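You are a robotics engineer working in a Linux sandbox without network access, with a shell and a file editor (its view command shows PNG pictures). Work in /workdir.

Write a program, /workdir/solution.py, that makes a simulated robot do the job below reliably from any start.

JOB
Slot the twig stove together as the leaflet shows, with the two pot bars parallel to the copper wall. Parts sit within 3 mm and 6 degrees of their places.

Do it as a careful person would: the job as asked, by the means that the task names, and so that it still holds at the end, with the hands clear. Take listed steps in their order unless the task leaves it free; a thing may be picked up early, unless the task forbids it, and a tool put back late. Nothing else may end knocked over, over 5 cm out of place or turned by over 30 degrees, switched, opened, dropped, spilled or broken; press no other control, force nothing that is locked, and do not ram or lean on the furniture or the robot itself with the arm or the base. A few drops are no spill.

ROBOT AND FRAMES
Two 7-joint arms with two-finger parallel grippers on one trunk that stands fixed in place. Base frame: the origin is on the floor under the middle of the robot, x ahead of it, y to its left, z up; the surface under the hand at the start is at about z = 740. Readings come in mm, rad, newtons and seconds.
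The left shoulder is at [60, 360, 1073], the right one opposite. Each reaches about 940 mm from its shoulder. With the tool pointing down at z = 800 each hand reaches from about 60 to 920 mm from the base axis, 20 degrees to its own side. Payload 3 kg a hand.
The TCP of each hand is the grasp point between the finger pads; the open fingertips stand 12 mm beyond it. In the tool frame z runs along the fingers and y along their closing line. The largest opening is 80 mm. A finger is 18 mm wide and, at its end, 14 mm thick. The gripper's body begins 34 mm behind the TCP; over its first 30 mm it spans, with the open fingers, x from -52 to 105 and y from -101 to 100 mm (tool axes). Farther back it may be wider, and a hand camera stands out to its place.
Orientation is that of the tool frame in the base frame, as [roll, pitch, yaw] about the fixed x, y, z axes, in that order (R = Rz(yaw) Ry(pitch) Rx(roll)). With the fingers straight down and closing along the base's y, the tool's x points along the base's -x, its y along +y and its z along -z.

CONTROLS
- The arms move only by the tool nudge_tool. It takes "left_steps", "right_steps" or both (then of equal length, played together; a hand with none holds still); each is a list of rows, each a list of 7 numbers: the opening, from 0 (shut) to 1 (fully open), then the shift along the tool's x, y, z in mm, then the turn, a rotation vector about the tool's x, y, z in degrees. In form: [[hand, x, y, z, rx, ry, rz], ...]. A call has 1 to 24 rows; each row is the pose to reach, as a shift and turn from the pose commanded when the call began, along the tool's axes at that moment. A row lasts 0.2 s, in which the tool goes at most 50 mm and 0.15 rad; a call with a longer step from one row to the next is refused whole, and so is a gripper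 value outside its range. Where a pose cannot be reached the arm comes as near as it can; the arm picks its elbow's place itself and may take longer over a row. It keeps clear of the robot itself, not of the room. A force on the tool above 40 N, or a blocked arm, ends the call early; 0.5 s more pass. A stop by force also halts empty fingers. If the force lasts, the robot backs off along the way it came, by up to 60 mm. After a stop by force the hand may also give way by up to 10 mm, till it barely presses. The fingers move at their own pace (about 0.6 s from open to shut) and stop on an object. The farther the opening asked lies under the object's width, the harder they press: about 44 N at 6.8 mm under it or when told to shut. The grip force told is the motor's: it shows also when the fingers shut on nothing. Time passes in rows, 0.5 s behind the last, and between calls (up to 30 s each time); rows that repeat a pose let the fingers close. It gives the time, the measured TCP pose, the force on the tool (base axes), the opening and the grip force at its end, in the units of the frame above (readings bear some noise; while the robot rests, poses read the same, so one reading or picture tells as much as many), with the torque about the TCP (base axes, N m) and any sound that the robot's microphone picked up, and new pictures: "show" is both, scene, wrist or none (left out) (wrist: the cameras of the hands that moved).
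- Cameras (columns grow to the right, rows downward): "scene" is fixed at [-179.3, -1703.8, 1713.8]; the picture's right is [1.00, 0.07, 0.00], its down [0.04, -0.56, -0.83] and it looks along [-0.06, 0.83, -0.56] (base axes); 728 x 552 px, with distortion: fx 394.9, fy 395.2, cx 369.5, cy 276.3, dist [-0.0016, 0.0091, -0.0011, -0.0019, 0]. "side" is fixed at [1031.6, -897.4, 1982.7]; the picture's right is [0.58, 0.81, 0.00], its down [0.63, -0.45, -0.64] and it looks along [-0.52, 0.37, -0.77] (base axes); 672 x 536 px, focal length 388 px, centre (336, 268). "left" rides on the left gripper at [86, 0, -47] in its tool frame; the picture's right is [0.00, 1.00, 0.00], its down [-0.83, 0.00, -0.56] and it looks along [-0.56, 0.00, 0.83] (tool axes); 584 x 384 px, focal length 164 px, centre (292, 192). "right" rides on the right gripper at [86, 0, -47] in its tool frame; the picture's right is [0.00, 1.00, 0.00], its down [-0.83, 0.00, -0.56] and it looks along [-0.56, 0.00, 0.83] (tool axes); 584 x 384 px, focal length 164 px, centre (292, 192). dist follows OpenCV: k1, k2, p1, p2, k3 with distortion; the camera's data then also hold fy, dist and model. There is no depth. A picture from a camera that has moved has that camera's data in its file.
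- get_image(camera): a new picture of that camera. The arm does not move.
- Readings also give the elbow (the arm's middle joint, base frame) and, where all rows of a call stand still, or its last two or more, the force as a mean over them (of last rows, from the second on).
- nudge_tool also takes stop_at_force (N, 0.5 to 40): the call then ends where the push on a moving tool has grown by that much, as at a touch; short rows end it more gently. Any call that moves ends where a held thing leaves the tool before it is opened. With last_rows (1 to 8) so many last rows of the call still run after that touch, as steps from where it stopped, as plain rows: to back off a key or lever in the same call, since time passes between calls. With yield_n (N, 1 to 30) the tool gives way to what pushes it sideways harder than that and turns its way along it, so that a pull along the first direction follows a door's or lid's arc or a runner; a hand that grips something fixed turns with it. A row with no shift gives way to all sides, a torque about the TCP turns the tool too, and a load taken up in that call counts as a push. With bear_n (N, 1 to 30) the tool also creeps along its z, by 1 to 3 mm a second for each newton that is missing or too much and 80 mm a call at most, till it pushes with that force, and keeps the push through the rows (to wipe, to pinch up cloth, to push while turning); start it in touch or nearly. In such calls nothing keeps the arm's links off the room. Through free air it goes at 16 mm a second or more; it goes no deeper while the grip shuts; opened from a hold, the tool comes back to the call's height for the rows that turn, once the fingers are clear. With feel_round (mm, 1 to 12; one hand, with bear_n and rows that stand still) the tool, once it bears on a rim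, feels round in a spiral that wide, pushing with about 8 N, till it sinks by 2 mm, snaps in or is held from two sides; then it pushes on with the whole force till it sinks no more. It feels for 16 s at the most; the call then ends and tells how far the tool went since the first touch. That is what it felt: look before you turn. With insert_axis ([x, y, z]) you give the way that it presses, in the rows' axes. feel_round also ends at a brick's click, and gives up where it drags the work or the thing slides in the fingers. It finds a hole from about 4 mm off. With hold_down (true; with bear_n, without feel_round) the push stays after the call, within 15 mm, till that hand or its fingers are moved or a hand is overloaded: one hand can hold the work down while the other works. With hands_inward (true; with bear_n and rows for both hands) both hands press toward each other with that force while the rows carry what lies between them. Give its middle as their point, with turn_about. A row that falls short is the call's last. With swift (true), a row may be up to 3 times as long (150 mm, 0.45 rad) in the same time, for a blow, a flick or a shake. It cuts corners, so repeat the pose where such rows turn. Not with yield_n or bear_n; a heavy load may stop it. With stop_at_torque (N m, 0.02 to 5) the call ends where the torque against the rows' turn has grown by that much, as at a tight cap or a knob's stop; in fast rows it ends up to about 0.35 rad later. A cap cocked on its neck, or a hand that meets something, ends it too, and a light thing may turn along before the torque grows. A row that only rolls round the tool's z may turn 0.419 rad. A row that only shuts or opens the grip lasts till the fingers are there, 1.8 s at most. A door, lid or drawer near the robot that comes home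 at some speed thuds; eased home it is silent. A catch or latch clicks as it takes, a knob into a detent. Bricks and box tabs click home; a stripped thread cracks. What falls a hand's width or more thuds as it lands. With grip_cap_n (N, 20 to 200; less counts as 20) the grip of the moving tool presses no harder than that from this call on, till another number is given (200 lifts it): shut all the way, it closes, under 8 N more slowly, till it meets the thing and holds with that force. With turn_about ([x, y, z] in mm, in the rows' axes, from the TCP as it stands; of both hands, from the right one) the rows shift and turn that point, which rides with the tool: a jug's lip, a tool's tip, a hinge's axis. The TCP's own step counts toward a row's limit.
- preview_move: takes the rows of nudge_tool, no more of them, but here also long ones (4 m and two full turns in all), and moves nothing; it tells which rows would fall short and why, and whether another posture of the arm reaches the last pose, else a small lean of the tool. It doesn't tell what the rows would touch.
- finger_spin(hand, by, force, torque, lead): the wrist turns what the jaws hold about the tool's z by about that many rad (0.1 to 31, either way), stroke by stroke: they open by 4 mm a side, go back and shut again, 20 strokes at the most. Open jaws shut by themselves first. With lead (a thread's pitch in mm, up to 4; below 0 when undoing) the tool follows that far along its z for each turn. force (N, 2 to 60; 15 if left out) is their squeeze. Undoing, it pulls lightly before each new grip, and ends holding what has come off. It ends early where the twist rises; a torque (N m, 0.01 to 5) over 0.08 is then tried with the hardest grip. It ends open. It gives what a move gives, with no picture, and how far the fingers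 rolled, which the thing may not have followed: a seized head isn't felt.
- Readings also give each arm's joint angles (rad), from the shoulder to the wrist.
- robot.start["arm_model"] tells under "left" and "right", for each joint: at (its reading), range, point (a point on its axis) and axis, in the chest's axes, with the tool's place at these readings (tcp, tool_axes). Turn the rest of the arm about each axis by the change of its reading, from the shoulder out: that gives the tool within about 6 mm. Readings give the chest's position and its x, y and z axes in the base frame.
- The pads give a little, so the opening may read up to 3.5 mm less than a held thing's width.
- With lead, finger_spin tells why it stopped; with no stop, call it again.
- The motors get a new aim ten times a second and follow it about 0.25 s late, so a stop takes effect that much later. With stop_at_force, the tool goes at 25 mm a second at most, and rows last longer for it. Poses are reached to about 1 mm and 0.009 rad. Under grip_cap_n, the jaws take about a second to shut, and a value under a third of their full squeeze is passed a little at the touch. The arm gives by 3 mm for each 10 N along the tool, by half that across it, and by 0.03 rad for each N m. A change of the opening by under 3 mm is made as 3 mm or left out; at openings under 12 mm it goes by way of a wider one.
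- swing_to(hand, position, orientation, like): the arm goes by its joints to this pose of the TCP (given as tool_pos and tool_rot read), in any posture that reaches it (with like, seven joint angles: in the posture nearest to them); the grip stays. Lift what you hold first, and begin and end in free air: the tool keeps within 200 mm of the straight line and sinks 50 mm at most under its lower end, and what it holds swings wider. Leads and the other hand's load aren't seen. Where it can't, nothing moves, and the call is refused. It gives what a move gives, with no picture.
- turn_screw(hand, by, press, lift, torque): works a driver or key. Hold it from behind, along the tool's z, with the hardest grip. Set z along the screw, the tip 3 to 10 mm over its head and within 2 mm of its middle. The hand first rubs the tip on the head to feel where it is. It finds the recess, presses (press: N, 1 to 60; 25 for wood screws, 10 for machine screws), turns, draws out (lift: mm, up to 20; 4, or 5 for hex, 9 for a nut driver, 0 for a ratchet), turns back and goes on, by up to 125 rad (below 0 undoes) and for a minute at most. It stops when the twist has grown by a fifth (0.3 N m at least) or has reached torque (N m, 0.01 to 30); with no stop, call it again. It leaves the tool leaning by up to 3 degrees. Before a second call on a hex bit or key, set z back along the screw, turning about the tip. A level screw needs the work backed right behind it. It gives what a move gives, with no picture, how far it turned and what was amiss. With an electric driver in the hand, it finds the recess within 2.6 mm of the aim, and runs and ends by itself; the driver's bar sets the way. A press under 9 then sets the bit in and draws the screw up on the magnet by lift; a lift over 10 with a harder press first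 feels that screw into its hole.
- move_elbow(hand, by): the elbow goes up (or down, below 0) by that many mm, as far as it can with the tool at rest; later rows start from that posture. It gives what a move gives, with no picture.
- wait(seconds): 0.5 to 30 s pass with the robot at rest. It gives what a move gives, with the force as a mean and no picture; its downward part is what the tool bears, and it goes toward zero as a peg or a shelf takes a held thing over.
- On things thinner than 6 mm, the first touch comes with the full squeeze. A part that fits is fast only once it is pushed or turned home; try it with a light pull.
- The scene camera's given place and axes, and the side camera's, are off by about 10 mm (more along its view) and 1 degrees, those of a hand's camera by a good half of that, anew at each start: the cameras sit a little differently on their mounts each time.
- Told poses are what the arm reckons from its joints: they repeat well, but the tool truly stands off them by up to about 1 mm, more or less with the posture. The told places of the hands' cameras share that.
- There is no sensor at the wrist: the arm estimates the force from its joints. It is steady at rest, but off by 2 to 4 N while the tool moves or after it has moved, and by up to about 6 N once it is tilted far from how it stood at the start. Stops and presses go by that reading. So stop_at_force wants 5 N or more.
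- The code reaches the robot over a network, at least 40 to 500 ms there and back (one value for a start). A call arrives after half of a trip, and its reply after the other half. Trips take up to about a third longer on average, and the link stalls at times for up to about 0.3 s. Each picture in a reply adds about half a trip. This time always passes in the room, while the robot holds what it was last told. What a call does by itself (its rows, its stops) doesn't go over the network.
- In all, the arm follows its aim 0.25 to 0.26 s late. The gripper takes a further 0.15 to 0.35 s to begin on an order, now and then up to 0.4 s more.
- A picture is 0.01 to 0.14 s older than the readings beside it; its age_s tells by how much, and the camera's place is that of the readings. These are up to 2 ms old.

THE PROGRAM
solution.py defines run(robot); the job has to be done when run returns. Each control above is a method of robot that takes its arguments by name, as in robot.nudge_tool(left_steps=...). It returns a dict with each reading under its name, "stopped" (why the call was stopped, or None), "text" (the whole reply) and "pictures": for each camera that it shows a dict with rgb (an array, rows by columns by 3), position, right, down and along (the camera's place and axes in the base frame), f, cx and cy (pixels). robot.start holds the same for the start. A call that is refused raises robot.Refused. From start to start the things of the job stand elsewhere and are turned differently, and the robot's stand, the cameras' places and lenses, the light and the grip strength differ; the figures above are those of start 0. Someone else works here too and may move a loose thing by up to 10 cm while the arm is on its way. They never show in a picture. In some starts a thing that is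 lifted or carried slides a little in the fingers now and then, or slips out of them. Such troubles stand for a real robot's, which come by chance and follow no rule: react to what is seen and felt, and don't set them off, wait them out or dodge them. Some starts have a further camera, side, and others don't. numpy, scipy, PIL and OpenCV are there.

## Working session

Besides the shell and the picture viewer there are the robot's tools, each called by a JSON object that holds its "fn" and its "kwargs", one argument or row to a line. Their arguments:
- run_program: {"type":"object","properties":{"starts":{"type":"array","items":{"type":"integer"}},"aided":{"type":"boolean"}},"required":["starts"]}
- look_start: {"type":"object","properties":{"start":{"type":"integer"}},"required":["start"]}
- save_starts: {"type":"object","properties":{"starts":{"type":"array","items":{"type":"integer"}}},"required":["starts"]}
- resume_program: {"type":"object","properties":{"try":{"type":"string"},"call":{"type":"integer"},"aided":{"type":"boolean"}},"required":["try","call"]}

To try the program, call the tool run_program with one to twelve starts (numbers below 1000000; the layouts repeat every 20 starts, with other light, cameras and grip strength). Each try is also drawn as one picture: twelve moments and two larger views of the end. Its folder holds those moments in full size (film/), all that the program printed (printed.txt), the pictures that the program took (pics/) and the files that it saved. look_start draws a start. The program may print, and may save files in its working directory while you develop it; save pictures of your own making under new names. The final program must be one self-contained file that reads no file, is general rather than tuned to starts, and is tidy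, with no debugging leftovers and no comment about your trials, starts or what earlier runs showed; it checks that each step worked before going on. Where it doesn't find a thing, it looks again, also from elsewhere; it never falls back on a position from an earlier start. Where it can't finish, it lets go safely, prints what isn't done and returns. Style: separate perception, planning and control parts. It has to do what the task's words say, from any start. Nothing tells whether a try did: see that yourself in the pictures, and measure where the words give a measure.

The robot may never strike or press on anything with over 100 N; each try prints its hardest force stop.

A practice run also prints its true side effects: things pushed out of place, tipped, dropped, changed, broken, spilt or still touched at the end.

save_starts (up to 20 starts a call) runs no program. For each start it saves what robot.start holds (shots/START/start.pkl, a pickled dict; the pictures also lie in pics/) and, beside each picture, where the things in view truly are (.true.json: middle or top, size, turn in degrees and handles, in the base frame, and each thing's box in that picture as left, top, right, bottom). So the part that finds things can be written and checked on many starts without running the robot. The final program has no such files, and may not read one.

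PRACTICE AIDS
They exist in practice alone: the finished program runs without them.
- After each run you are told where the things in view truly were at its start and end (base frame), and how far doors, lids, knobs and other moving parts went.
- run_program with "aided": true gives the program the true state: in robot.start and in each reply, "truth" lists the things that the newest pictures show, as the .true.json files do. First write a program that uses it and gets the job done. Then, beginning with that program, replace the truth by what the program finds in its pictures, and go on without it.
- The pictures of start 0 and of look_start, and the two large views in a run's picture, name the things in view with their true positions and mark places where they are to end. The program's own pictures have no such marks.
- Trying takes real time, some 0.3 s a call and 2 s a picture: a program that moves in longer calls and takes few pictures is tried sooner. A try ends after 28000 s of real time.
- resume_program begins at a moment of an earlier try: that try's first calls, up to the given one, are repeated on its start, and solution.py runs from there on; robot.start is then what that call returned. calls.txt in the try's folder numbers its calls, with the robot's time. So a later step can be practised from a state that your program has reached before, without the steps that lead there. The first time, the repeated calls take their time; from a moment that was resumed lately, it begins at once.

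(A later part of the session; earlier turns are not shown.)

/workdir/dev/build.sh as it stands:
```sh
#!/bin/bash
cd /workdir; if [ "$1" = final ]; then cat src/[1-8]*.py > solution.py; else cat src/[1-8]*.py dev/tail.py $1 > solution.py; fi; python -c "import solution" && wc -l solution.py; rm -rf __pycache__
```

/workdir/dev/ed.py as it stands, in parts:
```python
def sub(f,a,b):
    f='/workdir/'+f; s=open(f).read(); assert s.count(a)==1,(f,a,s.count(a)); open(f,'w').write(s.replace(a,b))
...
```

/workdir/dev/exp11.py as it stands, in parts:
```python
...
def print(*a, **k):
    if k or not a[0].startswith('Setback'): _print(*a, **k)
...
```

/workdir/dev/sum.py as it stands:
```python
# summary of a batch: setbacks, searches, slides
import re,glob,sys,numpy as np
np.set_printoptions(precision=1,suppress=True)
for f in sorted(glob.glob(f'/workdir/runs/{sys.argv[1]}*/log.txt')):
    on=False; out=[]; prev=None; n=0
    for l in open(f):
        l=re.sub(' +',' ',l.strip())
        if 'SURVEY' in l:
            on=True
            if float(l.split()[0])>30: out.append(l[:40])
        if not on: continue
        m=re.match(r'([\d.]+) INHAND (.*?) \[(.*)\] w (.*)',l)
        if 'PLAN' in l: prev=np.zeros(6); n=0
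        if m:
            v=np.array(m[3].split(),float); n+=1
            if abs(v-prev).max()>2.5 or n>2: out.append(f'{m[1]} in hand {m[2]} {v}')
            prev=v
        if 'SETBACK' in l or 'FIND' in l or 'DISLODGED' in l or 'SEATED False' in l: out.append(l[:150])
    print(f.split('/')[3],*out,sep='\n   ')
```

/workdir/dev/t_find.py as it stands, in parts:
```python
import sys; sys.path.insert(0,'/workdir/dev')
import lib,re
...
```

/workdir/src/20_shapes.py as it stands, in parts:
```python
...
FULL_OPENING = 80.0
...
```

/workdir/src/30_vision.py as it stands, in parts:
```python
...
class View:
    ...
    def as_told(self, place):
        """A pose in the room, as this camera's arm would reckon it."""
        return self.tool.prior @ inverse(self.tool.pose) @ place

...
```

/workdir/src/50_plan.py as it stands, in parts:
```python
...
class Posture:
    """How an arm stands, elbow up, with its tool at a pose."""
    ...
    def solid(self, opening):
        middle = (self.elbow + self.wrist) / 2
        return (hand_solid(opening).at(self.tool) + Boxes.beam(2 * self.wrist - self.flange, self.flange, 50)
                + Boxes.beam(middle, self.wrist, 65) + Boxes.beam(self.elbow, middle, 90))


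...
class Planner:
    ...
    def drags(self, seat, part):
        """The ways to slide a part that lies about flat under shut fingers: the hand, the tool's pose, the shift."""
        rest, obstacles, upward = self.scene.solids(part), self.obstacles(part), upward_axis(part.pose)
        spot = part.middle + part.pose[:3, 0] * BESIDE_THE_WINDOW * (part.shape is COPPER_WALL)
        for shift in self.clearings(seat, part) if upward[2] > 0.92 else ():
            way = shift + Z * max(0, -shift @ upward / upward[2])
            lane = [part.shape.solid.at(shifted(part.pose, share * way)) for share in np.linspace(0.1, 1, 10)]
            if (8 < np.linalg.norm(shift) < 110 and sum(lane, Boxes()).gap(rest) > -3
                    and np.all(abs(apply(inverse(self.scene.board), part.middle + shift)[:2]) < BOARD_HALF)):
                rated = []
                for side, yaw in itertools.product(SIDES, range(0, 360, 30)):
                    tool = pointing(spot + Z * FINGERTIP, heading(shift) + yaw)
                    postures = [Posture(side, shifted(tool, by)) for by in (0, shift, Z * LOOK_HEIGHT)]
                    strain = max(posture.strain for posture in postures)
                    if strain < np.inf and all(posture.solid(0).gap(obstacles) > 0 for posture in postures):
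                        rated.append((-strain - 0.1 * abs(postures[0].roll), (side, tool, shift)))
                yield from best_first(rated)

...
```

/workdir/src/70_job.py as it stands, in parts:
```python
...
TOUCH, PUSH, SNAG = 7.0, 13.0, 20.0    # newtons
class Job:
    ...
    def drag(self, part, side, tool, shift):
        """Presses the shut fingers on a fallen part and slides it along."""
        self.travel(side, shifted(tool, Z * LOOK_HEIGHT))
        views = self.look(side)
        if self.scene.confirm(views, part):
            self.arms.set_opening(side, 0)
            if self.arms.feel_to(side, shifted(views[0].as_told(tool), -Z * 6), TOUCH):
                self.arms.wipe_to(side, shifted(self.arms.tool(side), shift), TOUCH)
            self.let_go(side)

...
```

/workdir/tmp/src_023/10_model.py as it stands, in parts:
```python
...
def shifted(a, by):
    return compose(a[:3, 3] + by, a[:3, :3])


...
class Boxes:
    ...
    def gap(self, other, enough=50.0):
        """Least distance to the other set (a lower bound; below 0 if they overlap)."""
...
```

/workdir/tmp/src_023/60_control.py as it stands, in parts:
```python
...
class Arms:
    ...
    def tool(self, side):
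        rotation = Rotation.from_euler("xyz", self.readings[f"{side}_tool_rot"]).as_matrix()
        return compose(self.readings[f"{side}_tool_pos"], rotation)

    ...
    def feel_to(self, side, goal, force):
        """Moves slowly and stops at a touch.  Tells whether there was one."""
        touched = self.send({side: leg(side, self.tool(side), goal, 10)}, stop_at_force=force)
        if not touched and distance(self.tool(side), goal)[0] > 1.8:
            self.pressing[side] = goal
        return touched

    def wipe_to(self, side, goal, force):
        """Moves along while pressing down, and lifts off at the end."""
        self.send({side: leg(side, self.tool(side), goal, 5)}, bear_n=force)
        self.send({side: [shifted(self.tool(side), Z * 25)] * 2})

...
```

```bash
cd /workdir && sed -n 440,446p runs/026_start4/log.txt | cut -c1-200; grep -n -A8 "PLAN DRAG" runs/026_start4/log.txt | grep -E "mv l|DRAG" | cut -c1-150 | tail -32; grep -n "40 N" runs/026_start4/calls.txt | head
```

```text
 533.5 SETBACK in send stopped in row 6 (left hand): the force on the tool passed its limit at 40 N (the readings are from after the stop); the commanded pose is now the measured one
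 535.1   mv l 3   [658.8 211.  777.6] err [0. 0. 0.] 0.0 w 19.9 F [-1.2, 1.4, 0.9] j [-0.    0.69  0.24  1.93 -0.29  0.56 -0.61] ey 341
 536.7   mv l 5   [658.6 211.1 822.6] err [-0.2  0.1  0. ] 0.0 w 19.9 F [-0.6, 0.5, 0.1] j [-0.03  0.59  0.28  1.95 -0.26  0.63 -0.64] ey 344
 538.0   mv l 3   [658.6 211.5 842.4] err [ 0.   0.4 -0.2] 0.0 w 80.0 F [0.2, -0.3, 0.4] j [-0.04  0.55  0.29  1.96 -0.24  0.67 -0.65] ey 345
 539.8   mv r 6   [ 520.1 -469.9 1019.6] err [ 0.1   0.24 -0.4 ] 0.2 w 80.0 F [-1.4, 0.7, -0.9] j [ 0.25 -0.18 -0.47  2.39 -0.1   0.91 -0.15] ey -392
 543.1   mv l 10   [619.5 205.6 921.5] err [ 0.53 -0.16  0.37] 0.2 w 80.0 F [-0.4, -0.4, 0.2] j [-0.3   0.3   0.55  2.2   0.15  0.57 -1.22] ey 367
 543.1 views 57
433: 516.0 PLAN DRAG vented wall left [-26.32   0.02  -0.  ]
434- 527.0   mv l 24   [658.6 211.3 877.1] err [0.32 0.66 0.19] 0.3 w 80.0 F [-0.7, -0.4, 1.0] j [-0.05  0.48  0.31  1.96 -0.22  0.73 -0.66] ey 346
435- 528.2   mv l 3   [658.  211.  821.6] err [-0.28  0.36 -0.57] 0.2 w 80.0 F [0.3, 0.6, 0.6] j [-0.03  0.59  0.28  1.95 -0.26  0.63 -0.64] ey 344
439- 530.8   mv l 3   [658.1 211.1 821.9] err [0.1 0.1 0.3] 0.1 w 0.0 F [0.3, 0.6, 0.9] j [-0.03  0.59  0.28  1.95 -0.26  0.63 -0.64] ey 344
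441- 535.1   mv l 3   [658.8 211.  777.6] err [0. 0. 0.] 0.0 w 19.9 F [-1.2, 1.4, 0.9] j [-0.    0.69  0.24  1.93 -0.29  0.56 -0.61] ey 341
474: 552.9 PLAN DRAG vented wall left [-26.28   0.02  -0.  ]
475- 563.5   mv l 24   [658.5 211.5 877. ] err [0.26 0.87 0.08] 0.2 w 80.0 F [-0.1, 0.9, 0.4] j [-0.11  0.49  0.37  1.96 -0.26  0.74 -0.64] ey 354
476- 564.7   mv l 3   [658.9 209.7 822.2] err [ 0.66 -0.93 -0.01] 0.3 w 80.0 F [-0.2, 0.0, 0.8] j [-0.07  0.6   0.32  1.95 -0.31  0.64 -0.6 ] ey 351
480- 567.4   mv l 3   [658.8 209.7 822.4] err [-0.1  0.   0.2] 0.0 w 0.0 F [-0.2, -0.2, 1.0] j [-0.07  0.6   0.32  1.95 -0.31  0.64 -0.6 ] ey 351
481- 570.3   mv l 6 7.0 TOUCH [658.2 210.9 777.5] err [-0.24 -0.09  6.95] 0.3 w 0.0 F [-0.9, 0.9, 1.6] j [-0.05  0.69  0.29  1.92 -0.34  0.58 -0.58] e
482- 572.1   mv l 6   [632.6 210.7 777.5] err [ 0.68 -0.22  0.  ] 0.2 w 0.0 F [3.1, 1.0, 5.6] j [-0.05  0.64  0.29  2.02 -0.35  0.52 -0.56] ey 349
518: 595.6 PLAN DRAG vented wall left [-12.13   0.01  -0.  ]
519- 606.2   mv l 24   [644.4 210.2 877. ] err [0.3  0.18 0.08] 0.1 w 79.8 F [-0.4, 0.4, 0.8] j [-0.15  0.46  0.41  2.01 -0.28  0.72 -0.61] ey 358
520- 607.5   mv l 3   [643.7 210.6 822. ] err [-0.4   0.58 -0.21] 0.1 w 79.8 F [0.2, -0.4, 0.7] j [-0.11  0.57  0.36  2.   -0.34  0.62 -0.57] ey 357
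524- 610.0   mv l 3   [643.7 210.5 821.9] err [ 0.  -0.1 -0.1] 0.1 w 0.0 F [0.1, -0.6, 0.8] j [-0.11  0.57  0.36  2.   -0.34  0.62 -0.57] ey 357
525- 612.7   mv l 6 7.0 TOUCH [643.9 210.2 777.5] err [-0.09 -0.26  6.72] 0.0 w 0.0 F [0.8, -0.5, 1.2] j [-0.07  0.67  0.32  1.98 -0.38  0.55 -0.55] e
526- 614.0   mv l 3   [633.3 210.2 777.3] err [ 1.53 -0.01 -0.2 ] 0.2 w 0.0 F [1.5, -1.5, 6.7] j [-0.07  0.65  0.31  2.02 -0.38  0.52 -0.53] ey 354
562: 637.8 PLAN DRAG vented wall left [-30.05   0.02  -0.  ]
563- 650.0   mv l 24   [636.5 210.5 876.7] err [ 0.29  0.43 -0.38] 0.4 w 80.0 F [0.3, 0.4, 1.8] j [-0.18  0.46  0.45  2.04 -0.3   0.71 -0.59] ey 362
564- 651.2   mv l 3   [635.9 209.9 823.2] err [-0.31 -0.17  0.49] 0.2 w 80.0 F [-0.7, 0.2, 1.2] j [-0.15  0.56  0.4   2.03 -0.36  0.61 -0.55] ey 363
568- 654.1   mv l 3   [635.9 209.9 823.1] err [ 0.   0.  -0.1] 0.0 w 0.0 F [-0.7, 0.2, 1.3] j [-0.15  0.56  0.4   2.03 -0.36  0.61 -0.55] ey 363
569- 656.9   mv l 6 7.0 TOUCH [636.5 210.1 777.4] err [ 0.4  -0.1   6.18] 0.2 w 0.0 F [-0.5, -0.2, 2.0] j [-0.11  0.66  0.35  2.   -0.41  0.54 -0.52] 
570- 658.9   mv l 7   [607.8 210.  777.4] err [ 1.35 -0.12  0.  ] 0.2 w 0.0 F [2.4, -0.1, 6.3] j [-0.11  0.61  0.34  2.11 -0.42  0.48 -0.49] ey 358
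606: 682.7 PLAN DRAG vented wall left [-8.77  0.01 -0.  ]
607- 699.5   mv l 24   [616.  209.9 877.1] err [-0.02  0.18  0.08] 0.3 w 79.8 F [0.0, 0.5, 1.7] j [-0.21  0.41  0.48  2.12 -0.3   0.68 -0.58] ey 363
608- 700.7   mv l 3   [616.4 209.5 822. ] err [ 0.38 -0.22 -0.51] 0.2 w 79.8 F [-0.7, 0.3, 1.1] j [-0.16  0.53  0.41  2.11 -0.38  0.57 -0.53] ey 364
612- 703.6   mv l 3   [616.3 209.4 822.2] err [-0.1 -0.1  0.2] 0.0 w 0.0 F [-0.7, 0.0, 1.2] j [-0.16  0.53  0.41  2.11 -0.38  0.57 -0.53] ey 364
613- 706.5   mv l 6 7.0 TOUCH [615.8 209.6 777.3] err [-0.37 -0.52  6.48] 0.3 w 0.0 F [-0.1, 0.3, 2.2] j [-0.12  0.62  0.35  2.08 -0.43  0.5  -0.49] e
614- 707.5   mv l 2   [607.6 210.  777.3] err [0.57 0.39 0.  ] 0.2 w 0.0 F [1.7, 0.3, 5.8] j [-0.12  0.61  0.35  2.11 -0.43  0.48 -0.48] ey 360
```

```bash
cd /workdir && cat > /tmp/e.py <<'EOF'
import sys; sys.path.insert(0,'/workdir/dev')
from ed import *
sub('src/70_job.py', """            if self.arms.feel_to(side, shifted(views[0].as_told(tool), -Z * 6), TOUCH):
                self.arms.wipe_to(side, shifted(self.arms.tool(side), shift), TOUCH)
""", """            self.arms.feel_to(side, shifted(views[0].as_told(tool), -Z * 3), TOUCH)
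            self.arms.wipe_to(side, shifted(self.arms.tool(side), shift), TOUCH)
""")
sub('src/50_plan.py', """                    if strain < np.inf and all(posture.solid(0).gap(obstacles) > 0 for posture in postures):
""", """                    solids = map(Posture.solid, postures, (0, 0, FULL_OPENING))
                    if strain < np.inf and all(solid.gap(obstacles) > 0 for solid in solids):
""")
EOF
python /tmp/e.py && dev/build.sh
```

```text
2042 solution.py
```

{"fn": "run_program", "kwargs": {
  "starts": [112,113,114,115,116,117,118,119,120,121,122,123],
  "aided": true
}}

```text
start 112: the program ran to its end; ended at 456 s after 268 calls; force stops 0; side effects: none; picture: runs/027_start112/film.png
truly, at the start (base frame, mm): black fire basket middle [610.0, 61.0, 766.0], turned -122.0 degrees; grooved corner post middle [634.0, -55.0, 805.0], turned -90.0 degrees; grooved corner post middle [634.0, -115.0, 805.0], turned -90.0 degrees; grooved corner post middle [634.0, -175.0, 805.0], turned -90.0 degrees; grooved corner post middle [634.0, -235.0, 805.0], turned -90.0 degrees; vented stove wall middle [640.0, 360.0, 790.0], turned -90.0 degrees; vented stove wall middle [705.0, 360.0, 790.0], turned -90.0 degrees; vented stove wall middle [770.0, 360.0, 790.0], turned -90.0 degrees; copper feed wall middle [834.0, 360.0, 790.0], turned -90.0 degrees; black top frame middle [779.0, -95.0, 758.0], turned -90.0 degrees; pot bar middle [779.0, -205.0, 761.0], turned 0.0 degrees; pot bar middle [779.0, -260.0, 761.0], turned 0.0 degrees; square ash pan middle [754.0, 80.0, 765.0], turned -90.0 degrees; twig stove board middle [729.0, 80.0, 751.0], turned -90.0 degrees
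truly, at the end (base frame, mm): black fire basket middle [754.0, 80.0, 778.0], turned -94.0 degrees; grooved corner post middle [808.0, 134.0, 817.0], turned 0.0 degrees; grooved corner post middle [700.0, 26.0, 817.0], turned -90.0 degrees; grooved corner post middle [700.0, 134.0, 817.0], turned 180.0 degrees; grooved corner post middle [808.0, 26.0, 817.0], turned 180.0 degrees; vented stove wall middle [808.0, 80.0, 822.0], turned -90.0 degrees; vented stove wall middle [754.0, 26.0, 822.0], turned 0.0 degrees; vented stove wall middle [754.0, 134.0, 822.0], turned 0.0 degrees; copper feed wall middle [700.0, 81.0, 822.0], turned -90.0 degrees; black top frame middle [753.0, 79.0, 873.0], turned -90.0 degrees; pot bar middle [776.0, 80.0, 879.0], turned 90.0 degrees; pot bar middle [731.0, 80.0, 878.0], turned 90.0 degrees
The stove is assembled.

start 113: the program ran to its end; ended at 441 s after 265 calls; force stops 0; side effects: none; picture: runs/027_start113/film.png
truly, at the start (base frame, mm): black fire basket middle [678.0, 123.0, 766.0], turned 124.0 degrees; grooved corner post middle [534.0, -155.0, 805.0], turned -90.0 degrees; grooved corner post middle [534.0, -215.0, 805.0], turned -90.0 degrees; grooved corner post middle [534.0, -275.0, 805.0], turned -90.0 degrees; grooved corner post middle [534.0, -335.0, 805.0], turned -90.0 degrees; vented stove wall middle [540.0, 260.0, 790.0], turned -90.0 degrees; vented stove wall middle [605.0, 260.0, 790.0], turned -90.0 degrees; vented stove wall middle [670.0, 260.0, 790.0], turned -90.0 degrees; copper feed wall middle [734.0, 260.0, 790.0], turned -90.0 degrees; black top frame middle [679.0, -195.0, 758.0], turned -90.0 degrees; pot bar middle [679.0, -305.0, 761.0], turned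 0.0 degrees; pot bar middle [679.0, -360.0, 761.0], turned 0.0 degrees; square ash pan middle [654.0, -20.0, 765.0], turned -90.0 degrees; twig stove board middle [629.0, -20.0, 751.0], turned -90.0 degrees; twig stove leaflet middle [938.0, -24.0, 873.0], turned -98.0 degrees
truly, at the end (base frame, mm): black fire basket middle [653.0, -20.0, 778.0], turned -134.0 degrees; grooved corner post middle [708.0, -74.0, 817.0], turned -90.0 degrees; grooved corner post middle [708.0, 34.0, 817.0], turned -90.0 degrees; grooved corner post middle [600.0, -74.0, 817.0], turned -90.0 degrees; grooved corner post middle [600.0, 34.0, 817.0], turned -90.0 degrees; vented stove wall middle [654.0, 35.0, 822.0], turned 0.0 degrees; vented stove wall middle [654.0, -73.0, 822.0], turned 0.0 degrees; vented stove wall middle [708.0, -20.0, 822.0], turned -90.0 degrees; copper feed wall middle [600.0, -19.0, 822.0], turned -90.0 degrees; black top frame middle [654.0, -20.0, 873.0], turned -90.0 degrees; pot bar middle [676.0, -19.0, 879.0], turned 90.0 degrees; pot bar middle [632.0, -20.0, 879.0], turned 90.0 degrees
The stove is assembled.

start 114: the program ran to its end; ended at 472 s after 268 calls; force stops 0; side effects: none; picture: runs/027_start114/film.png
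truly, at the start (base frame, mm): black fire basket middle [600.0, 294.0, 766.0], turned -45.0 degrees; grooved corner post middle [534.0, -5.0, 805.0], turned -90.0 degrees; grooved corner post middle [534.0, -65.0, 805.0], turned -90.0 degrees; grooved corner post middle [534.0, -125.0, 805.0], turned -90.0 degrees; grooved corner post middle [534.0, -185.0, 805.0], turned -90.0 degrees; vented stove wall middle [540.0, 410.0, 790.0], turned -90.0 degrees; vented stove wall middle [605.0, 410.0, 790.0], turned -90.0 degrees; vented stove wall middle [670.0, 410.0, 790.0], turned -90.0 degrees; copper feed wall middle [734.0, 410.0, 790.0], turned -90.0 degrees; black top frame middle [679.0, -45.0, 758.0], turned -90.0 degrees; pot bar middle [679.0, -155.0, 761.0], turned 0.0 degrees; pot bar middle [679.0, -210.0, 761.0], turned 0.0 degrees; square ash pan middle [654.0, 130.0, 765.0], turned -90.0 degrees; twig stove board middle [629.0, 130.0, 751.0], turned -90.0 degrees
truly, at the end (base frame, mm): black fire basket middle [654.0, 130.0, 778.0], turned 23.0 degrees; grooved corner post middle [708.0, 184.0, 817.0], turned -90.0 degrees; grooved corner post middle [600.0, 76.0, 817.0], turned -91.0 degrees; grooved corner post middle [600.0, 184.0, 817.0], turned -90.0 degrees; grooved corner post middle [708.0, 76.0, 817.0], turned 90.0 degrees; vented stove wall middle [655.0, 184.0, 822.0], turned 0.0 degrees; vented stove wall middle [653.0, 76.0, 822.0], turned 0.0 degrees; vented stove wall middle [708.0, 131.0, 822.0], turned -90.0 degrees; copper feed wall middle [600.0, 130.0, 822.0], turned -90.0 degrees; black top frame middle [655.0, 130.0, 872.0], turned -90.0 degrees; pot bar middle [677.0, 130.0, 878.0], turned -90.0 degrees; pot bar middle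 [633.0, 131.0, 878.0], turned 90.0 degrees
The stove is assembled.

start 115: the program ran to its end; ended at 503 s after 277 calls; force stops 0; side effects: none; picture: runs/027_start115/film.png
truly, at the start (base frame, mm): black fire basket middle [423.0, 120.0, 765.0], turned -18.0 degrees; grooved corner post middle [484.0, -5.0, 805.0], turned -90.0 degrees; grooved corner post middle [484.0, -65.0, 805.0], turned -90.0 degrees; grooved corner post middle [484.0, -125.0, 805.0], turned -90.0 degrees; grooved corner post middle [484.0, -185.0, 805.0], turned -90.0 degrees; vented stove wall middle [490.0, 410.0, 790.0], turned -90.0 degrees; vented stove wall middle [555.0, 410.0, 790.0], turned -90.0 degrees; vented stove wall middle [620.0, 410.0, 790.0], turned -90.0 degrees; copper feed wall middle [684.0, 410.0, 790.0], turned -90.0 degrees; black top frame middle [592.0, -60.0, 758.0], turned -79.0 degrees; pot bar middle [629.0, -155.0, 761.0], turned 0.0 degrees; pot bar middle [629.0, -210.0, 761.0], turned 0.0 degrees; square ash pan middle [604.0, 130.0, 765.0], turned -90.0 degrees; twig stove board middle [579.0, 130.0, 751.0], turned -90.0 degrees
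truly, at the end (base frame, mm): black fire basket middle [605.0, 130.0, 778.0], turned -7.0 degrees; grooved corner post middle [658.0, 185.0, 817.0], turned -90.0 degrees; grooved corner post middle [658.0, 76.0, 817.0], turned -90.0 degrees; grooved corner post middle [550.0, 184.0, 817.0], turned -90.0 degrees; grooved corner post middle [550.0, 76.0, 817.0], turned -90.0 degrees; vented stove wall middle [603.0, 184.0, 822.0], turned 0.0 degrees; vented stove wall middle [604.0, 76.0, 822.0], turned 0.0 degrees; vented stove wall middle [658.0, 130.0, 822.0], turned -90.0 degrees; copper feed wall middle [550.0, 130.0, 822.0], turned -90.0 degrees; black top frame middle [604.0, 131.0, 873.0], turned -90.0 degrees; pot bar middle [626.0, 131.0, 879.0], turned 90.0 degrees; pot bar middle [581.0, 130.0, 879.0], turned 90.0 degrees; teal pack towel middle [615.0, -612.0, 761.0], its own corners [[711.0, -531.0, 741.0], [686.0, -605.0, 741.0], [575.0, -714.0, 758.0], [632.0, -541.0, 747.0]], 22% lying open
Setback: the top frame is not seen where it was
The stove is assembled.

start 116: the program ran to its end; ended at 444 s after 269 calls; force stops 0; side effects: none; picture: runs/027_start116/film.png
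truly, at the start (base frame, mm): black fire basket middle [617.0, 136.0, 766.0], turned -86.0 degrees; grooved corner post middle [634.0, -105.0, 805.0], turned -90.0 degrees; grooved corner post middle [634.0, -165.0, 805.0], turned -90.0 degrees; grooved corner post middle [634.0, -225.0, 805.0], turned -90.0 degrees; grooved corner post middle [634.0, -285.0, 805.0], turned -90.0 degrees; vented stove wall middle [640.0, 310.0, 790.0], turned -90.0 degrees; vented stove wall middle [705.0, 310.0, 790.0], turned -90.0 degrees; vented stove wall middle [770.0, 310.0, 790.0], turned -90.0 degrees; copper feed wall middle [834.0, 310.0, 790.0], turned -90.0 degrees; black top frame middle [779.0, -145.0, 758.0], turned -90.0 degrees; pot bar middle [779.0, -255.0, 761.0], turned 0.0 degrees; pot bar middle [779.0, -310.0, 761.0], turned 0.0 degrees
truly, at the end (base frame, mm): black fire basket middle [755.0, 30.0, 778.0], turned 38.0 degrees; grooved corner post middle [808.0, 84.0, 817.0], turned 0.0 degrees; grooved corner post middle [700.0, 84.0, 817.0], turned 180.0 degrees; grooved corner post middle [700.0, -24.0, 817.0], turned -90.0 degrees; grooved corner post middle [808.0, -24.0, 817.0], turned 180.0 degrees; vented stove wall middle [808.0, 30.0, 822.0], turned -90.0 degrees; vented stove wall middle [754.0, -24.0, 822.0], turned 0.0 degrees; vented stove wall middle [753.0, 84.0, 822.0], turned 0.0 degrees; copper feed wall middle [700.0, 31.0, 822.0], turned -90.0 degrees; black top frame middle [754.0, 31.0, 873.0], turned -90.0 degrees; pot bar middle [775.0, 31.0, 879.0], turned 90.0 degrees; pot bar middle [732.0, 30.0, 879.0], turned 90.0 degrees
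The stove is assembled.

start 117: the program ran to its end; ended at 490 s after 271 calls; force stops 0; side effects: none; picture: runs/027_start117/film.png
truly, at the start (base frame, mm): black fire basket middle [574.0, 118.0, 765.0], turned -90.0 degrees; grooved corner post middle [634.0, -55.0, 805.0], turned -90.0 degrees; grooved corner post middle [634.0, -115.0, 805.0], turned -90.0 degrees; grooved corner post middle [634.0, -175.0, 805.0], turned -90.0 degrees; grooved corner post middle [634.0, -235.0, 805.0], turned -90.0 degrees; vented stove wall middle [640.0, 360.0, 790.0], turned -90.0 degrees; vented stove wall middle [705.0, 360.0, 790.0], turned -90.0 degrees; vented stove wall middle [770.0, 360.0, 790.0], turned -90.0 degrees; copper feed wall middle [834.0, 360.0, 790.0], turned -90.0 degrees; black top frame middle [770.0, -96.0, 758.0], turned -64.0 degrees; pot bar middle [779.0, -205.0, 761.0], turned 0.0 degrees; pot bar middle [779.0, -260.0, 761.0], turned 0.0 degrees; twig stove board middle [729.0, 80.0, 751.0], turned -90.0 degrees; square ash pan middle [754.0, 80.0, 765.0], turned -90.0 degrees
truly, at the end (base frame, mm): black fire basket middle [753.0, 81.0, 778.0], turned 149.0 degrees; grooved corner post middle [808.0, 134.0, 817.0], turned 0.0 degrees; grooved corner post middle [700.0, 26.0, 817.0], turned -90.0 degrees; grooved corner post middle [700.0, 135.0, 817.0], turned 180.0 degrees; grooved corner post middle [808.0, 26.0, 817.0], turned -180.0 degrees; vented stove wall middle [808.0, 80.0, 822.0], turned -90.0 degrees; vented stove wall middle [754.0, 27.0, 822.0], turned 0.0 degrees; vented stove wall middle [754.0, 134.0, 822.0], turned 0.0 degrees; copper feed wall middle [700.0, 81.0, 822.0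], turned -90.0 degrees; black top frame middle [753.0, 81.0, 872.0], turned -90.0 degrees; pot bar middle [775.0, 81.0, 878.0], turned 90.0 degrees; pot bar middle [731.0, 80.0, 878.0], turned 90.0 degrees
The stove is assembled.

start 118: the program ran to its end; ended at 441 s after 265 calls; force stops 0; side effects: none; picture: runs/027_start118/film.png
truly, at the start (base frame, mm): black fire basket middle [590.0, -118.0, 766.0], turned 85.0 degrees; grooved corner post middle [634.0, -205.0, 805.0], turned -90.0 degrees; grooved corner post middle [634.0, -265.0, 805.0], turned -90.0 degrees; grooved corner post middle [634.0, -325.0, 805.0], turned -90.0 degrees; grooved corner post middle [634.0, -385.0, 805.0], turned -90.0 degrees; vented stove wall middle [640.0, 210.0, 790.0], turned -90.0 degrees; vented stove wall middle [705.0, 210.0, 790.0], turned -90.0 degrees; vented stove wall middle [770.0, 210.0, 790.0], turned -90.0 degrees; copper feed wall middle [834.0, 210.0, 790.0], turned -90.0 degrees; black top frame middle [807.0, -259.0, 758.0], turned -88.0 degrees; pot bar middle [779.0, -355.0, 761.0], turned 0.0 degrees; pot bar middle [779.0, -410.0, 761.0], turned 0.0 degrees; square ash pan middle [754.0, -70.0, 765.0], turned -90.0 degrees; twig stove board middle [729.0, -70.0, 751.0], turned -90.0 degrees; twig stove leaflet middle [1031.0, -41.0, 873.0], turned -94.0 degrees
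truly, at the end (base frame, mm): black fire basket middle [755.0, -70.0, 778.0], turned 103.0 degrees; grooved corner post middle [700.0, -16.0, 817.0], turned -90.0 degrees; grooved corner post middle [700.0, -124.0, 817.0], turned -90.0 degrees; grooved corner post middle [808.0, -16.0, 817.0], turned -180.0 degrees; grooved corner post middle [808.0, -124.0, 817.0], turned 180.0 degrees; vented stove wall middle [808.0, -70.0, 822.0], turned -90.0 degrees; vented stove wall middle [754.0, -124.0, 822.0], turned 0.0 degrees; vented stove wall middle [753.0, -15.0, 822.0], turned 0.0 degrees; copper feed wall middle [700.0, -69.0, 822.0], turned -90.0 degrees; black top frame middle [754.0, -70.0, 873.0], turned -89.0 degrees; pot bar middle [776.0, -69.0, 879.0], turned 91.0 degrees; pot bar middle [731.0, -69.0, 879.0], turned 91.0 degrees
The stove is assembled.

start 119: the program ran to its end; ended at 481 s after 269 calls; force stops 0; side effects: none; picture: runs/027_start119/film.png
truly, at the start (base frame, mm): black fire basket middle [503.0, -26.0, 766.0], turned 39.0 degrees; grooved corner post middle [534.0, -205.0, 805.0], turned -90.0 degrees; grooved corner post middle [534.0, -265.0, 805.0], turned -90.0 degrees; grooved corner post middle [534.0, -325.0, 805.0], turned -90.0 degrees; grooved corner post middle [534.0, -385.0, 805.0], turned -90.0 degrees; vented stove wall middle [540.0, 210.0, 790.0], turned -90.0 degrees; vented stove wall middle [605.0, 210.0, 790.0], turned -90.0 degrees; vented stove wall middle [670.0, 210.0, 790.0], turned -90.0 degrees; copper feed wall middle [734.0, 210.0, 790.0], turned -90.0 degrees; black top frame middle [678.0, -236.0, 758.0], turned -105.0 degrees; pot bar middle [679.0, -355.0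, 761.0], turned 0.0 degrees; pot bar middle [679.0, -410.0, 761.0], turned 0.0 degrees; square ash pan middle [654.0, -70.0, 765.0], turned -90.0 degrees; twig stove board middle [629.0, -70.0, 751.0], turned -90.0 degrees
truly, at the end (base frame, mm): black fire basket middle [655.0, -70.0, 778.0], turned 52.0 degrees; grooved corner post middle [708.0, -124.0, 817.0], turned -90.0 degrees; grooved corner post middle [708.0, -16.0, 817.0], turned -90.0 degrees; grooved corner post middle [600.0, -124.0, 817.0], turned -90.0 degrees; grooved corner post middle [600.0, -15.0, 817.0], turned -90.0 degrees; vented stove wall middle [654.0, -16.0, 822.0], turned 0.0 degrees; vented stove wall middle [654.0, -123.0, 822.0], turned 0.0 degrees; vented stove wall middle [708.0, -70.0, 822.0], turned -90.0 degrees; copper feed wall middle [600.0, -69.0, 822.0], turned -90.0 degrees; black top frame middle [653.0, -69.0, 872.0], turned -90.0 degrees; pot bar middle [675.0, -70.0, 878.0], turned 90.0 degrees; pot bar middle [632.0, -70.0, 878.0], turned 90.0 degrees
The stove is assembled.

start 120: the program ran to its end; ended at 575 s after 275 calls; force stops 0; side effects: none; picture: runs/027_start120/film.png
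truly, at the start (base frame, mm): black fire basket middle [612.0, 51.0, 766.0], turned -31.0 degrees; grooved corner post middle [634.0, -55.0, 805.0], turned -90.0 degrees; grooved corner post middle [634.0, -115.0, 805.0], turned -90.0 degrees; grooved corner post middle [634.0, -175.0, 805.0], turned -90.0 degrees; grooved corner post middle [634.0, -235.0, 805.0], turned -90.0 degrees; vented stove wall middle [640.0, 360.0, 790.0], turned -90.0 degrees; vented stove wall middle [705.0, 360.0, 790.0], turned -90.0 degrees; vented stove wall middle [770.0, 360.0, 790.0], turned -90.0 degrees; copper feed wall middle [834.0, 360.0, 790.0], turned -90.0 degrees; black top frame middle [779.0, -95.0, 758.0], turned -90.0 degrees; pot bar middle [779.0, -205.0, 761.0], turned 0.0 degrees; pot bar middle [779.0, -260.0, 761.0], turned 0.0 degrees; twig stove board middle [729.0, 80.0, 751.0], turned -90.0 degrees; square ash pan middle [754.0, 80.0, 765.0], turned -90.0 degrees
truly, at the end (base frame, mm): black fire basket middle [755.0, 80.0, 778.0], turned -4.0 degrees; grooved corner post middle [808.0, 134.0, 817.0], turned 0.0 degrees; grooved corner post middle [700.0, 135.0, 817.0], turned 180.0 degrees; grooved corner post middle [700.0, 26.0, 817.0], turned -90.0 degrees; grooved corner post middle [808.0, 26.0, 817.0], turned 180.0 degrees; vented stove wall middle [808.0, 80.0, 822.0], turned -90.0 degrees; vented stove wall middle [754.0, 26.0, 822.0], turned 0.0 degrees; vented stove wall middle [754.0, 135.0, 822.0], turned 0.0 degrees; copper feed wall middle [700.0, 81.0, 822.0], turned -90.0 degrees; black top frame middle [753.0, 81.0, 872.0], turned -90.0 degrees; pot bar middle [776.0, 82.0, 878.0], turned 90.0 degrees; pot bar middle [732.0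, 80.0, 878.0], turned 90.0 degrees
The stove is assembled.

start 121: the program ran to its end; ended at 495 s after 283 calls; force stops 0; side effects: none; picture: runs/027_start121/film.png
truly, at the start (base frame, mm): black fire basket middle [834.0, 222.0, 766.0], turned -121.0 degrees; grooved corner post middle [684.0, -55.0, 805.0], turned -90.0 degrees; grooved corner post middle [684.0, -115.0, 805.0], turned -90.0 degrees; grooved corner post middle [684.0, -175.0, 805.0], turned -90.0 degrees; grooved corner post middle [684.0, -235.0, 805.0], turned -90.0 degrees; vented stove wall middle [690.0, 360.0, 790.0], turned -90.0 degrees; vented stove wall middle [755.0, 360.0, 790.0], turned -90.0 degrees; vented stove wall middle [820.0, 360.0, 790.0], turned -90.0 degrees; copper feed wall middle [884.0, 360.0, 790.0], turned -90.0 degrees; black top frame middle [849.0, -103.0, 758.0], turned -172.0 degrees; pot bar middle [829.0, -205.0, 761.0], turned 0.0 degrees; pot bar middle [829.0, -260.0, 761.0], turned 0.0 degrees; square ash pan middle [804.0, 80.0, 765.0], turned -90.0 degrees; twig stove board middle [779.0, 80.0, 751.0], turned -90.0 degrees
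truly, at the end (base frame, mm): black fire basket middle [762.0, 82.0, 778.0], turned -148.0 degrees; grooved corner post middle [815.0, 137.0, 817.0], turned -89.0 degrees; grooved corner post middle [707.0, 136.0, 817.0], turned -179.0 degrees; grooved corner post middle [709.0, 28.0, 817.0], turned -89.0 degrees; grooved corner post middle [817.0, 29.0, 817.0], turned -179.0 degrees; vented stove wall middle [816.0, 83.0, 822.0], turned -89.0 degrees; vented stove wall middle [763.0, 29.0, 822.0], turned 1.0 degrees; vented stove wall middle [761.0, 136.0, 822.0], turned 1.0 degrees; copper feed wall middle [708.0, 82.0, 822.0], turned -89.0 degrees; black top frame middle [762.0, 82.0, 873.0], turned -89.0 degrees; pot bar middle [784.0, 82.0, 879.0], turned 91.0 degrees; pot bar middle [740.0, 81.0, 879.0], turned 91.0 degrees
The stove is assembled.

start 122: the program ran to its end; ended at 503 s after 298 calls; force stops 0; side effects: none; picture: runs/027_start122/film.png
truly, at the start (base frame, mm): black fire basket middle [755.0, 63.0, 766.0], turned -171.0 degrees; grooved corner post middle [634.0, -205.0, 805.0], turned -90.0 degrees; grooved corner post middle [634.0, -265.0, 805.0], turned -90.0 degrees; grooved corner post middle [634.0, -325.0, 805.0], turned -90.0 degrees; grooved corner post middle [634.0, -385.0, 805.0], turned -90.0 degrees; vented stove wall middle [640.0, 210.0, 790.0], turned -90.0 degrees; vented stove wall middle [705.0, 210.0, 790.0], turned -90.0 degrees; vented stove wall middle [770.0, 210.0, 790.0], turned -90.0 degrees; copper feed wall middle [834.0, 210.0, 790.0], turned -90.0 degrees; black top frame middle [779.0, -245.0, 758.0], turned -90.0 degrees; pot bar middle [779.0, -355.0, 761.0],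 turned 0.0 degrees; pot bar middle [779.0, -410.0, 761.0], turned 0.0 degrees; square ash pan middle [754.0, -70.0, 765.0], turned -90.0 degrees; twig stove board middle [729.0, -70.0, 751.0], turned -90.0 degrees
truly, at the end (base frame, mm): black fire basket middle [754.0, -69.0, 778.0], turned 126.0 degrees; grooved corner post middle [700.0, -124.0, 817.0], turned -90.0 degrees; grooved corner post middle [700.0, -16.0, 817.0], turned -90.0 degrees; grooved corner post middle [808.0, -16.0, 817.0], turned -180.0 degrees; grooved corner post middle [808.0, -124.0, 817.0], turned 180.0 degrees; vented stove wall middle [808.0, -70.0, 822.0], turned -90.0 degrees; vented stove wall middle [754.0, -124.0, 822.0], turned 0.0 degrees; vented stove wall middle [754.0, -16.0, 822.0], turned 0.0 degrees; copper feed wall middle [700.0, -69.0, 822.0], turned -90.0 degrees; black top frame middle [753.0, -70.0, 872.0], turned -90.0 degrees; pot bar middle [775.0, -70.0, 878.0], turned 90.0 degrees; pot bar middle [732.0, -70.0, 878.0], turned 90.0 degrees
Setback: stopped in row 2 (right hand): the held thing left the tool; the commanded pose is now the measured one
The stove is assembled.

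start 123: the program ran to its end; ended at 498 s after 266 calls; force stops 0; side effects: none; picture: runs/027_start123/film.png
truly, at the start (base frame, mm): black fire basket middle [610.0, -10.0, 766.0], turned 54.0 degrees; grooved corner post middle [634.0, -105.0, 805.0], turned -90.0 degrees; grooved corner post middle [634.0, -165.0, 805.0], turned -90.0 degrees; grooved corner post middle [634.0, -225.0, 805.0], turned -90.0 degrees; grooved corner post middle [634.0, -285.0, 805.0], turned -90.0 degrees; vented stove wall middle [640.0, 310.0, 790.0], turned -90.0 degrees; vented stove wall middle [705.0, 310.0, 790.0], turned -90.0 degrees; vented stove wall middle [770.0, 310.0, 790.0], turned -90.0 degrees; copper feed wall middle [834.0, 310.0, 790.0], turned -90.0 degrees; black top frame middle [747.0, -156.0, 758.0], turned 70.0 degrees; pot bar middle [779.0, -255.0, 761.0], turned 0.0 degrees; pot bar middle [779.0, -310.0, 761.0], turned 0.0 degrees; twig stove board middle [729.0, 30.0, 751.0], turned -90.0 degrees; square ash pan middle [754.0, 30.0, 765.0], turned -90.0 degrees
truly, at the end (base frame, mm): black fire basket middle [755.0, 30.0, 778.0], turned 81.0 degrees; grooved corner post middle [808.0, 84.0, 817.0], turned 0.0 degrees; grooved corner post middle [700.0, 84.0, 817.0], turned 180.0 degrees; grooved corner post middle [700.0, -24.0, 817.0], turned -90.0 degrees; grooved corner post middle [808.0, -24.0, 817.0], turned 180.0 degrees; vented stove wall middle [808.0, 30.0, 822.0], turned -90.0 degrees; vented stove wall middle [754.0, -24.0, 822.0], turned 0.0 degrees; vented stove wall middle [754.0, 84.0, 822.0], turned 0.0 degrees; copper feed wall middle [700.0, 31.0, 822.0], turned -90.0 degrees; black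 top frame middle [753.0, 30.0, 872.0], turned 90.0 degrees; pot bar middle [776.0, 30.0, 878.0], turned 90.0 degrees; pot bar middle [732.0, 30.0, 878.0], turned 90.0 degrees
The stove is assembled.
```

View /workdir/runs/027_start121/film.png

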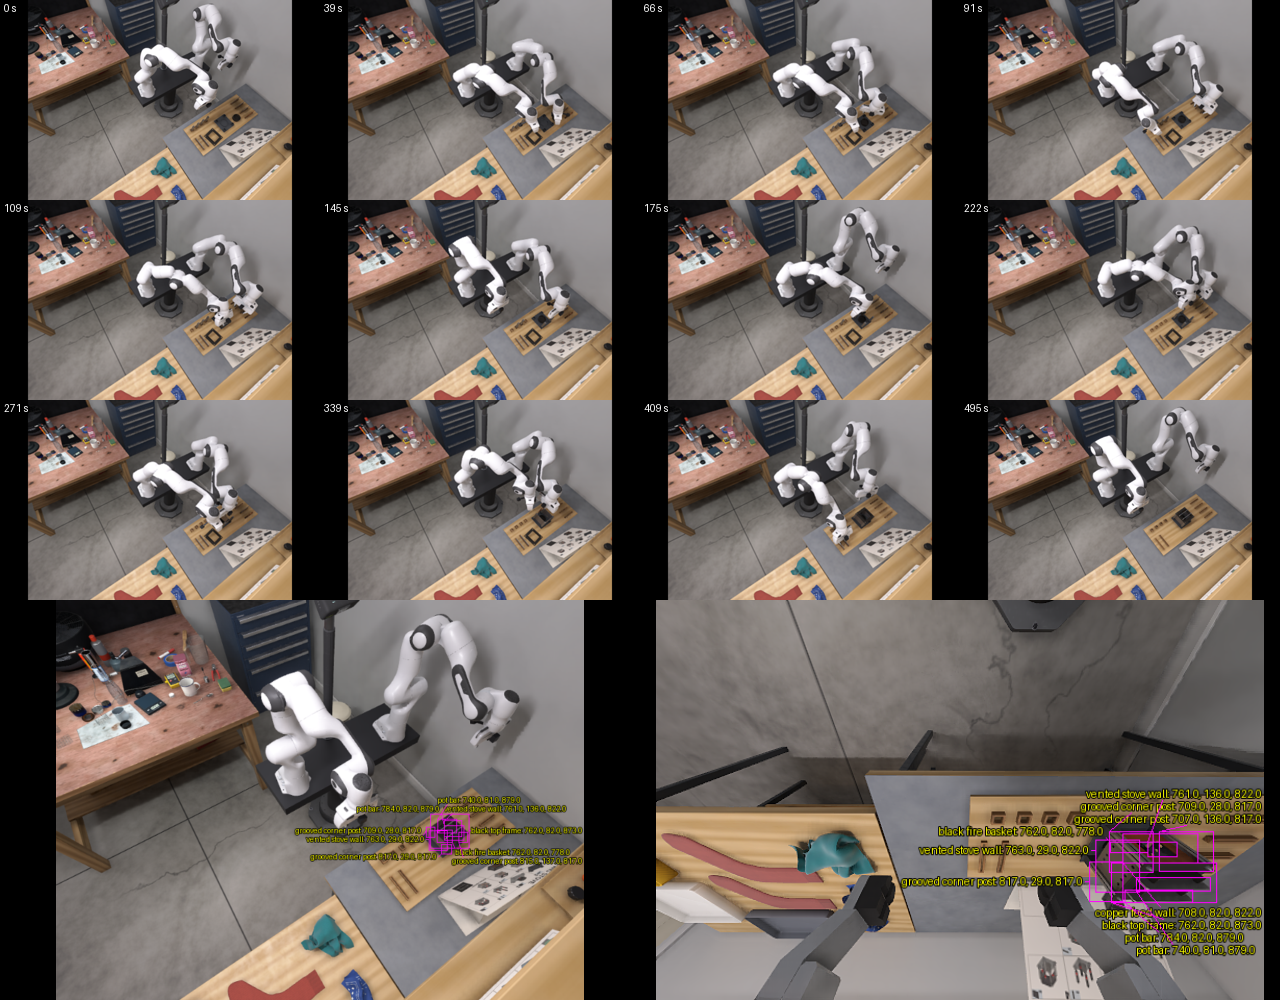

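```bash
cd /workdir && python dev/sum.py 027 | cut -c1-220 | tail -40
```

```text
027_start112
027_start113
   370.6 in hand pot bar [ 0.1 -0.2  3.   0.2 -0.4  0.2]
027_start114
   403.4 in hand pot bar [ 0.7  0.1  3.5 -0.5  0.8 -0.1]
027_start115
   352.0 SETBACK in pick_up the top frame is not seen where it was
   372.9 FIND top frame True [657.74 -25.77 748.46 0. 0.13 101.2 ]
   372.9 SEATED False top frame [ 155.09 53.75 -114.14 -0.08 -0.08 11.29]
027_start116
   147.6 in hand corner post [-0.3  0.  15.8 -0.2 -0.1  0.1]
   345.4 in hand top frame [-0.  -0.   6.  -1.  -0.1  0. ]
027_start117
027_start118
027_start119
   250.2 in hand vented wall [-2.8 -0.1 -0.2  0.2  0.9  0. ]
027_start120
027_start121
   271.2 in hand vented wall [ 2.6 -0.2 11.3 -0.  -1.2  0.2]
027_start122
   278.4 in hand vented wall [ 1.4  0.1 12.7  0.1 -0.6  0. ]
   387.5 in hand pot bar [-0.8  0.   3.9 -0.   0.1  0. ]
   415.2 SETBACK in send stopped in row 2 (right hand): the held thing left the tool; the commanded pose is now the measured one
   439.8 FIND pot bar True [ 778.18 -410.17 745.8 -0.34 -5.6 0.14]
   439.8 SEATED False pot bar [ 339.26 46.62 -120.19 4.66 4.13 -89.78]
027_start123
   169.5 in hand corner post [-1.1  0.1 19.2 -0.1 -0.2  0.1]
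   274.9 in hand vented wall [-2.5  0.2 -1.7  0.   1.2 -0.1]
```

```bash
cd /workdir && cp -r src tmp/src_027 && dev/build.sh final && awk 'length>120{print FILENAME": "FNR": "length}' solution.py; python -m pyflakes solution.py 2>&1 | head; cat > dev/unused.py <<'EOF'
import ast, re, collections
src = open('/workdir/solution.py').read()
tree = ast.parse(src)
defs = set()
for n in ast.walk(tree):
    if isinstance(n, (ast.FunctionDef, ast.ClassDef)): defs.add(n.name)
for n in tree.body:
    if isinstance(n, ast.Assign):
        for t in n.targets:
            for m in ast.walk(t):
                if isinstance(m, ast.Name): defs.add(m.id)
uses = collections.Counter()
for n in ast.walk(tree):
    if isinstance(n, ast.Name) and isinstance(n.ctx, ast.Load): uses[n.id] += 1
    if isinstance(n, ast.Attribute): uses[n.attr] += 1
print('unused:', [d for d in defs if not uses[d] and not d.startswith('__') and d != 'run'])
for f in ast.walk(tree):
    if isinstance(f, ast.FunctionDef):
        loads = {n.id for n in ast.walk(f) if isinstance(n, ast.Name) and isinstance(n.ctx, ast.Load)}
        stores = {n.id for n in ast.walk(f) if isinstance(n, ast.Name) and isinstance(n.ctx, ast.Store)} | {a.arg for a in f.args.args}
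        un = stores - loads - {'_', 'self', 'cls'}
        if un: print(f.name, un)
print('longest', sorted(((f.end_lineno - f.lineno, f.name) for f in ast.walk(tree) if isinstance(f, ast.FunctionDef)), reverse=True)[:6])
EOF
python dev/unused.py; grep -n -i -E "start|trial|run |debug|truth|open\(" solution.py
```

```text
1981 solution.py
python3.13: No module named pyflakes
unused: []
longest [(24, 'survey'), (24, 'adjust'), (22, 'advance'), (18, 'put_in'), (18, 'make_frame'), (17, 'route')]
475:    """The seats, step by step.  The copper wall faces the robot and the bars run along it."""
1186:def route(side, start, goal, load, ceiling):
1196:    first, last = Posture(side, raised(start)), Posture(side, raised(goal))
1202:    rise, fall = leg(side, start, stops[0], pace), leg(side, across[-1], goal, pace)
1291:    def route(self, side, start, goal, carried=None):
1293:        return route(side, start, goal, load, self.scene.solids(carried and carried.part).highest() + HEADROOM)
1551:        self.readings = robot.start
1905:            start = self.arms.tool(side)
1906:            self.arms.feel_to(side, shifted(start, -X * nearer), SNAG)
1907:            self.scene.pan = self.scene.on_board(self.arms.tool(side) @ inverse(start) @ self.scene.pan)
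```

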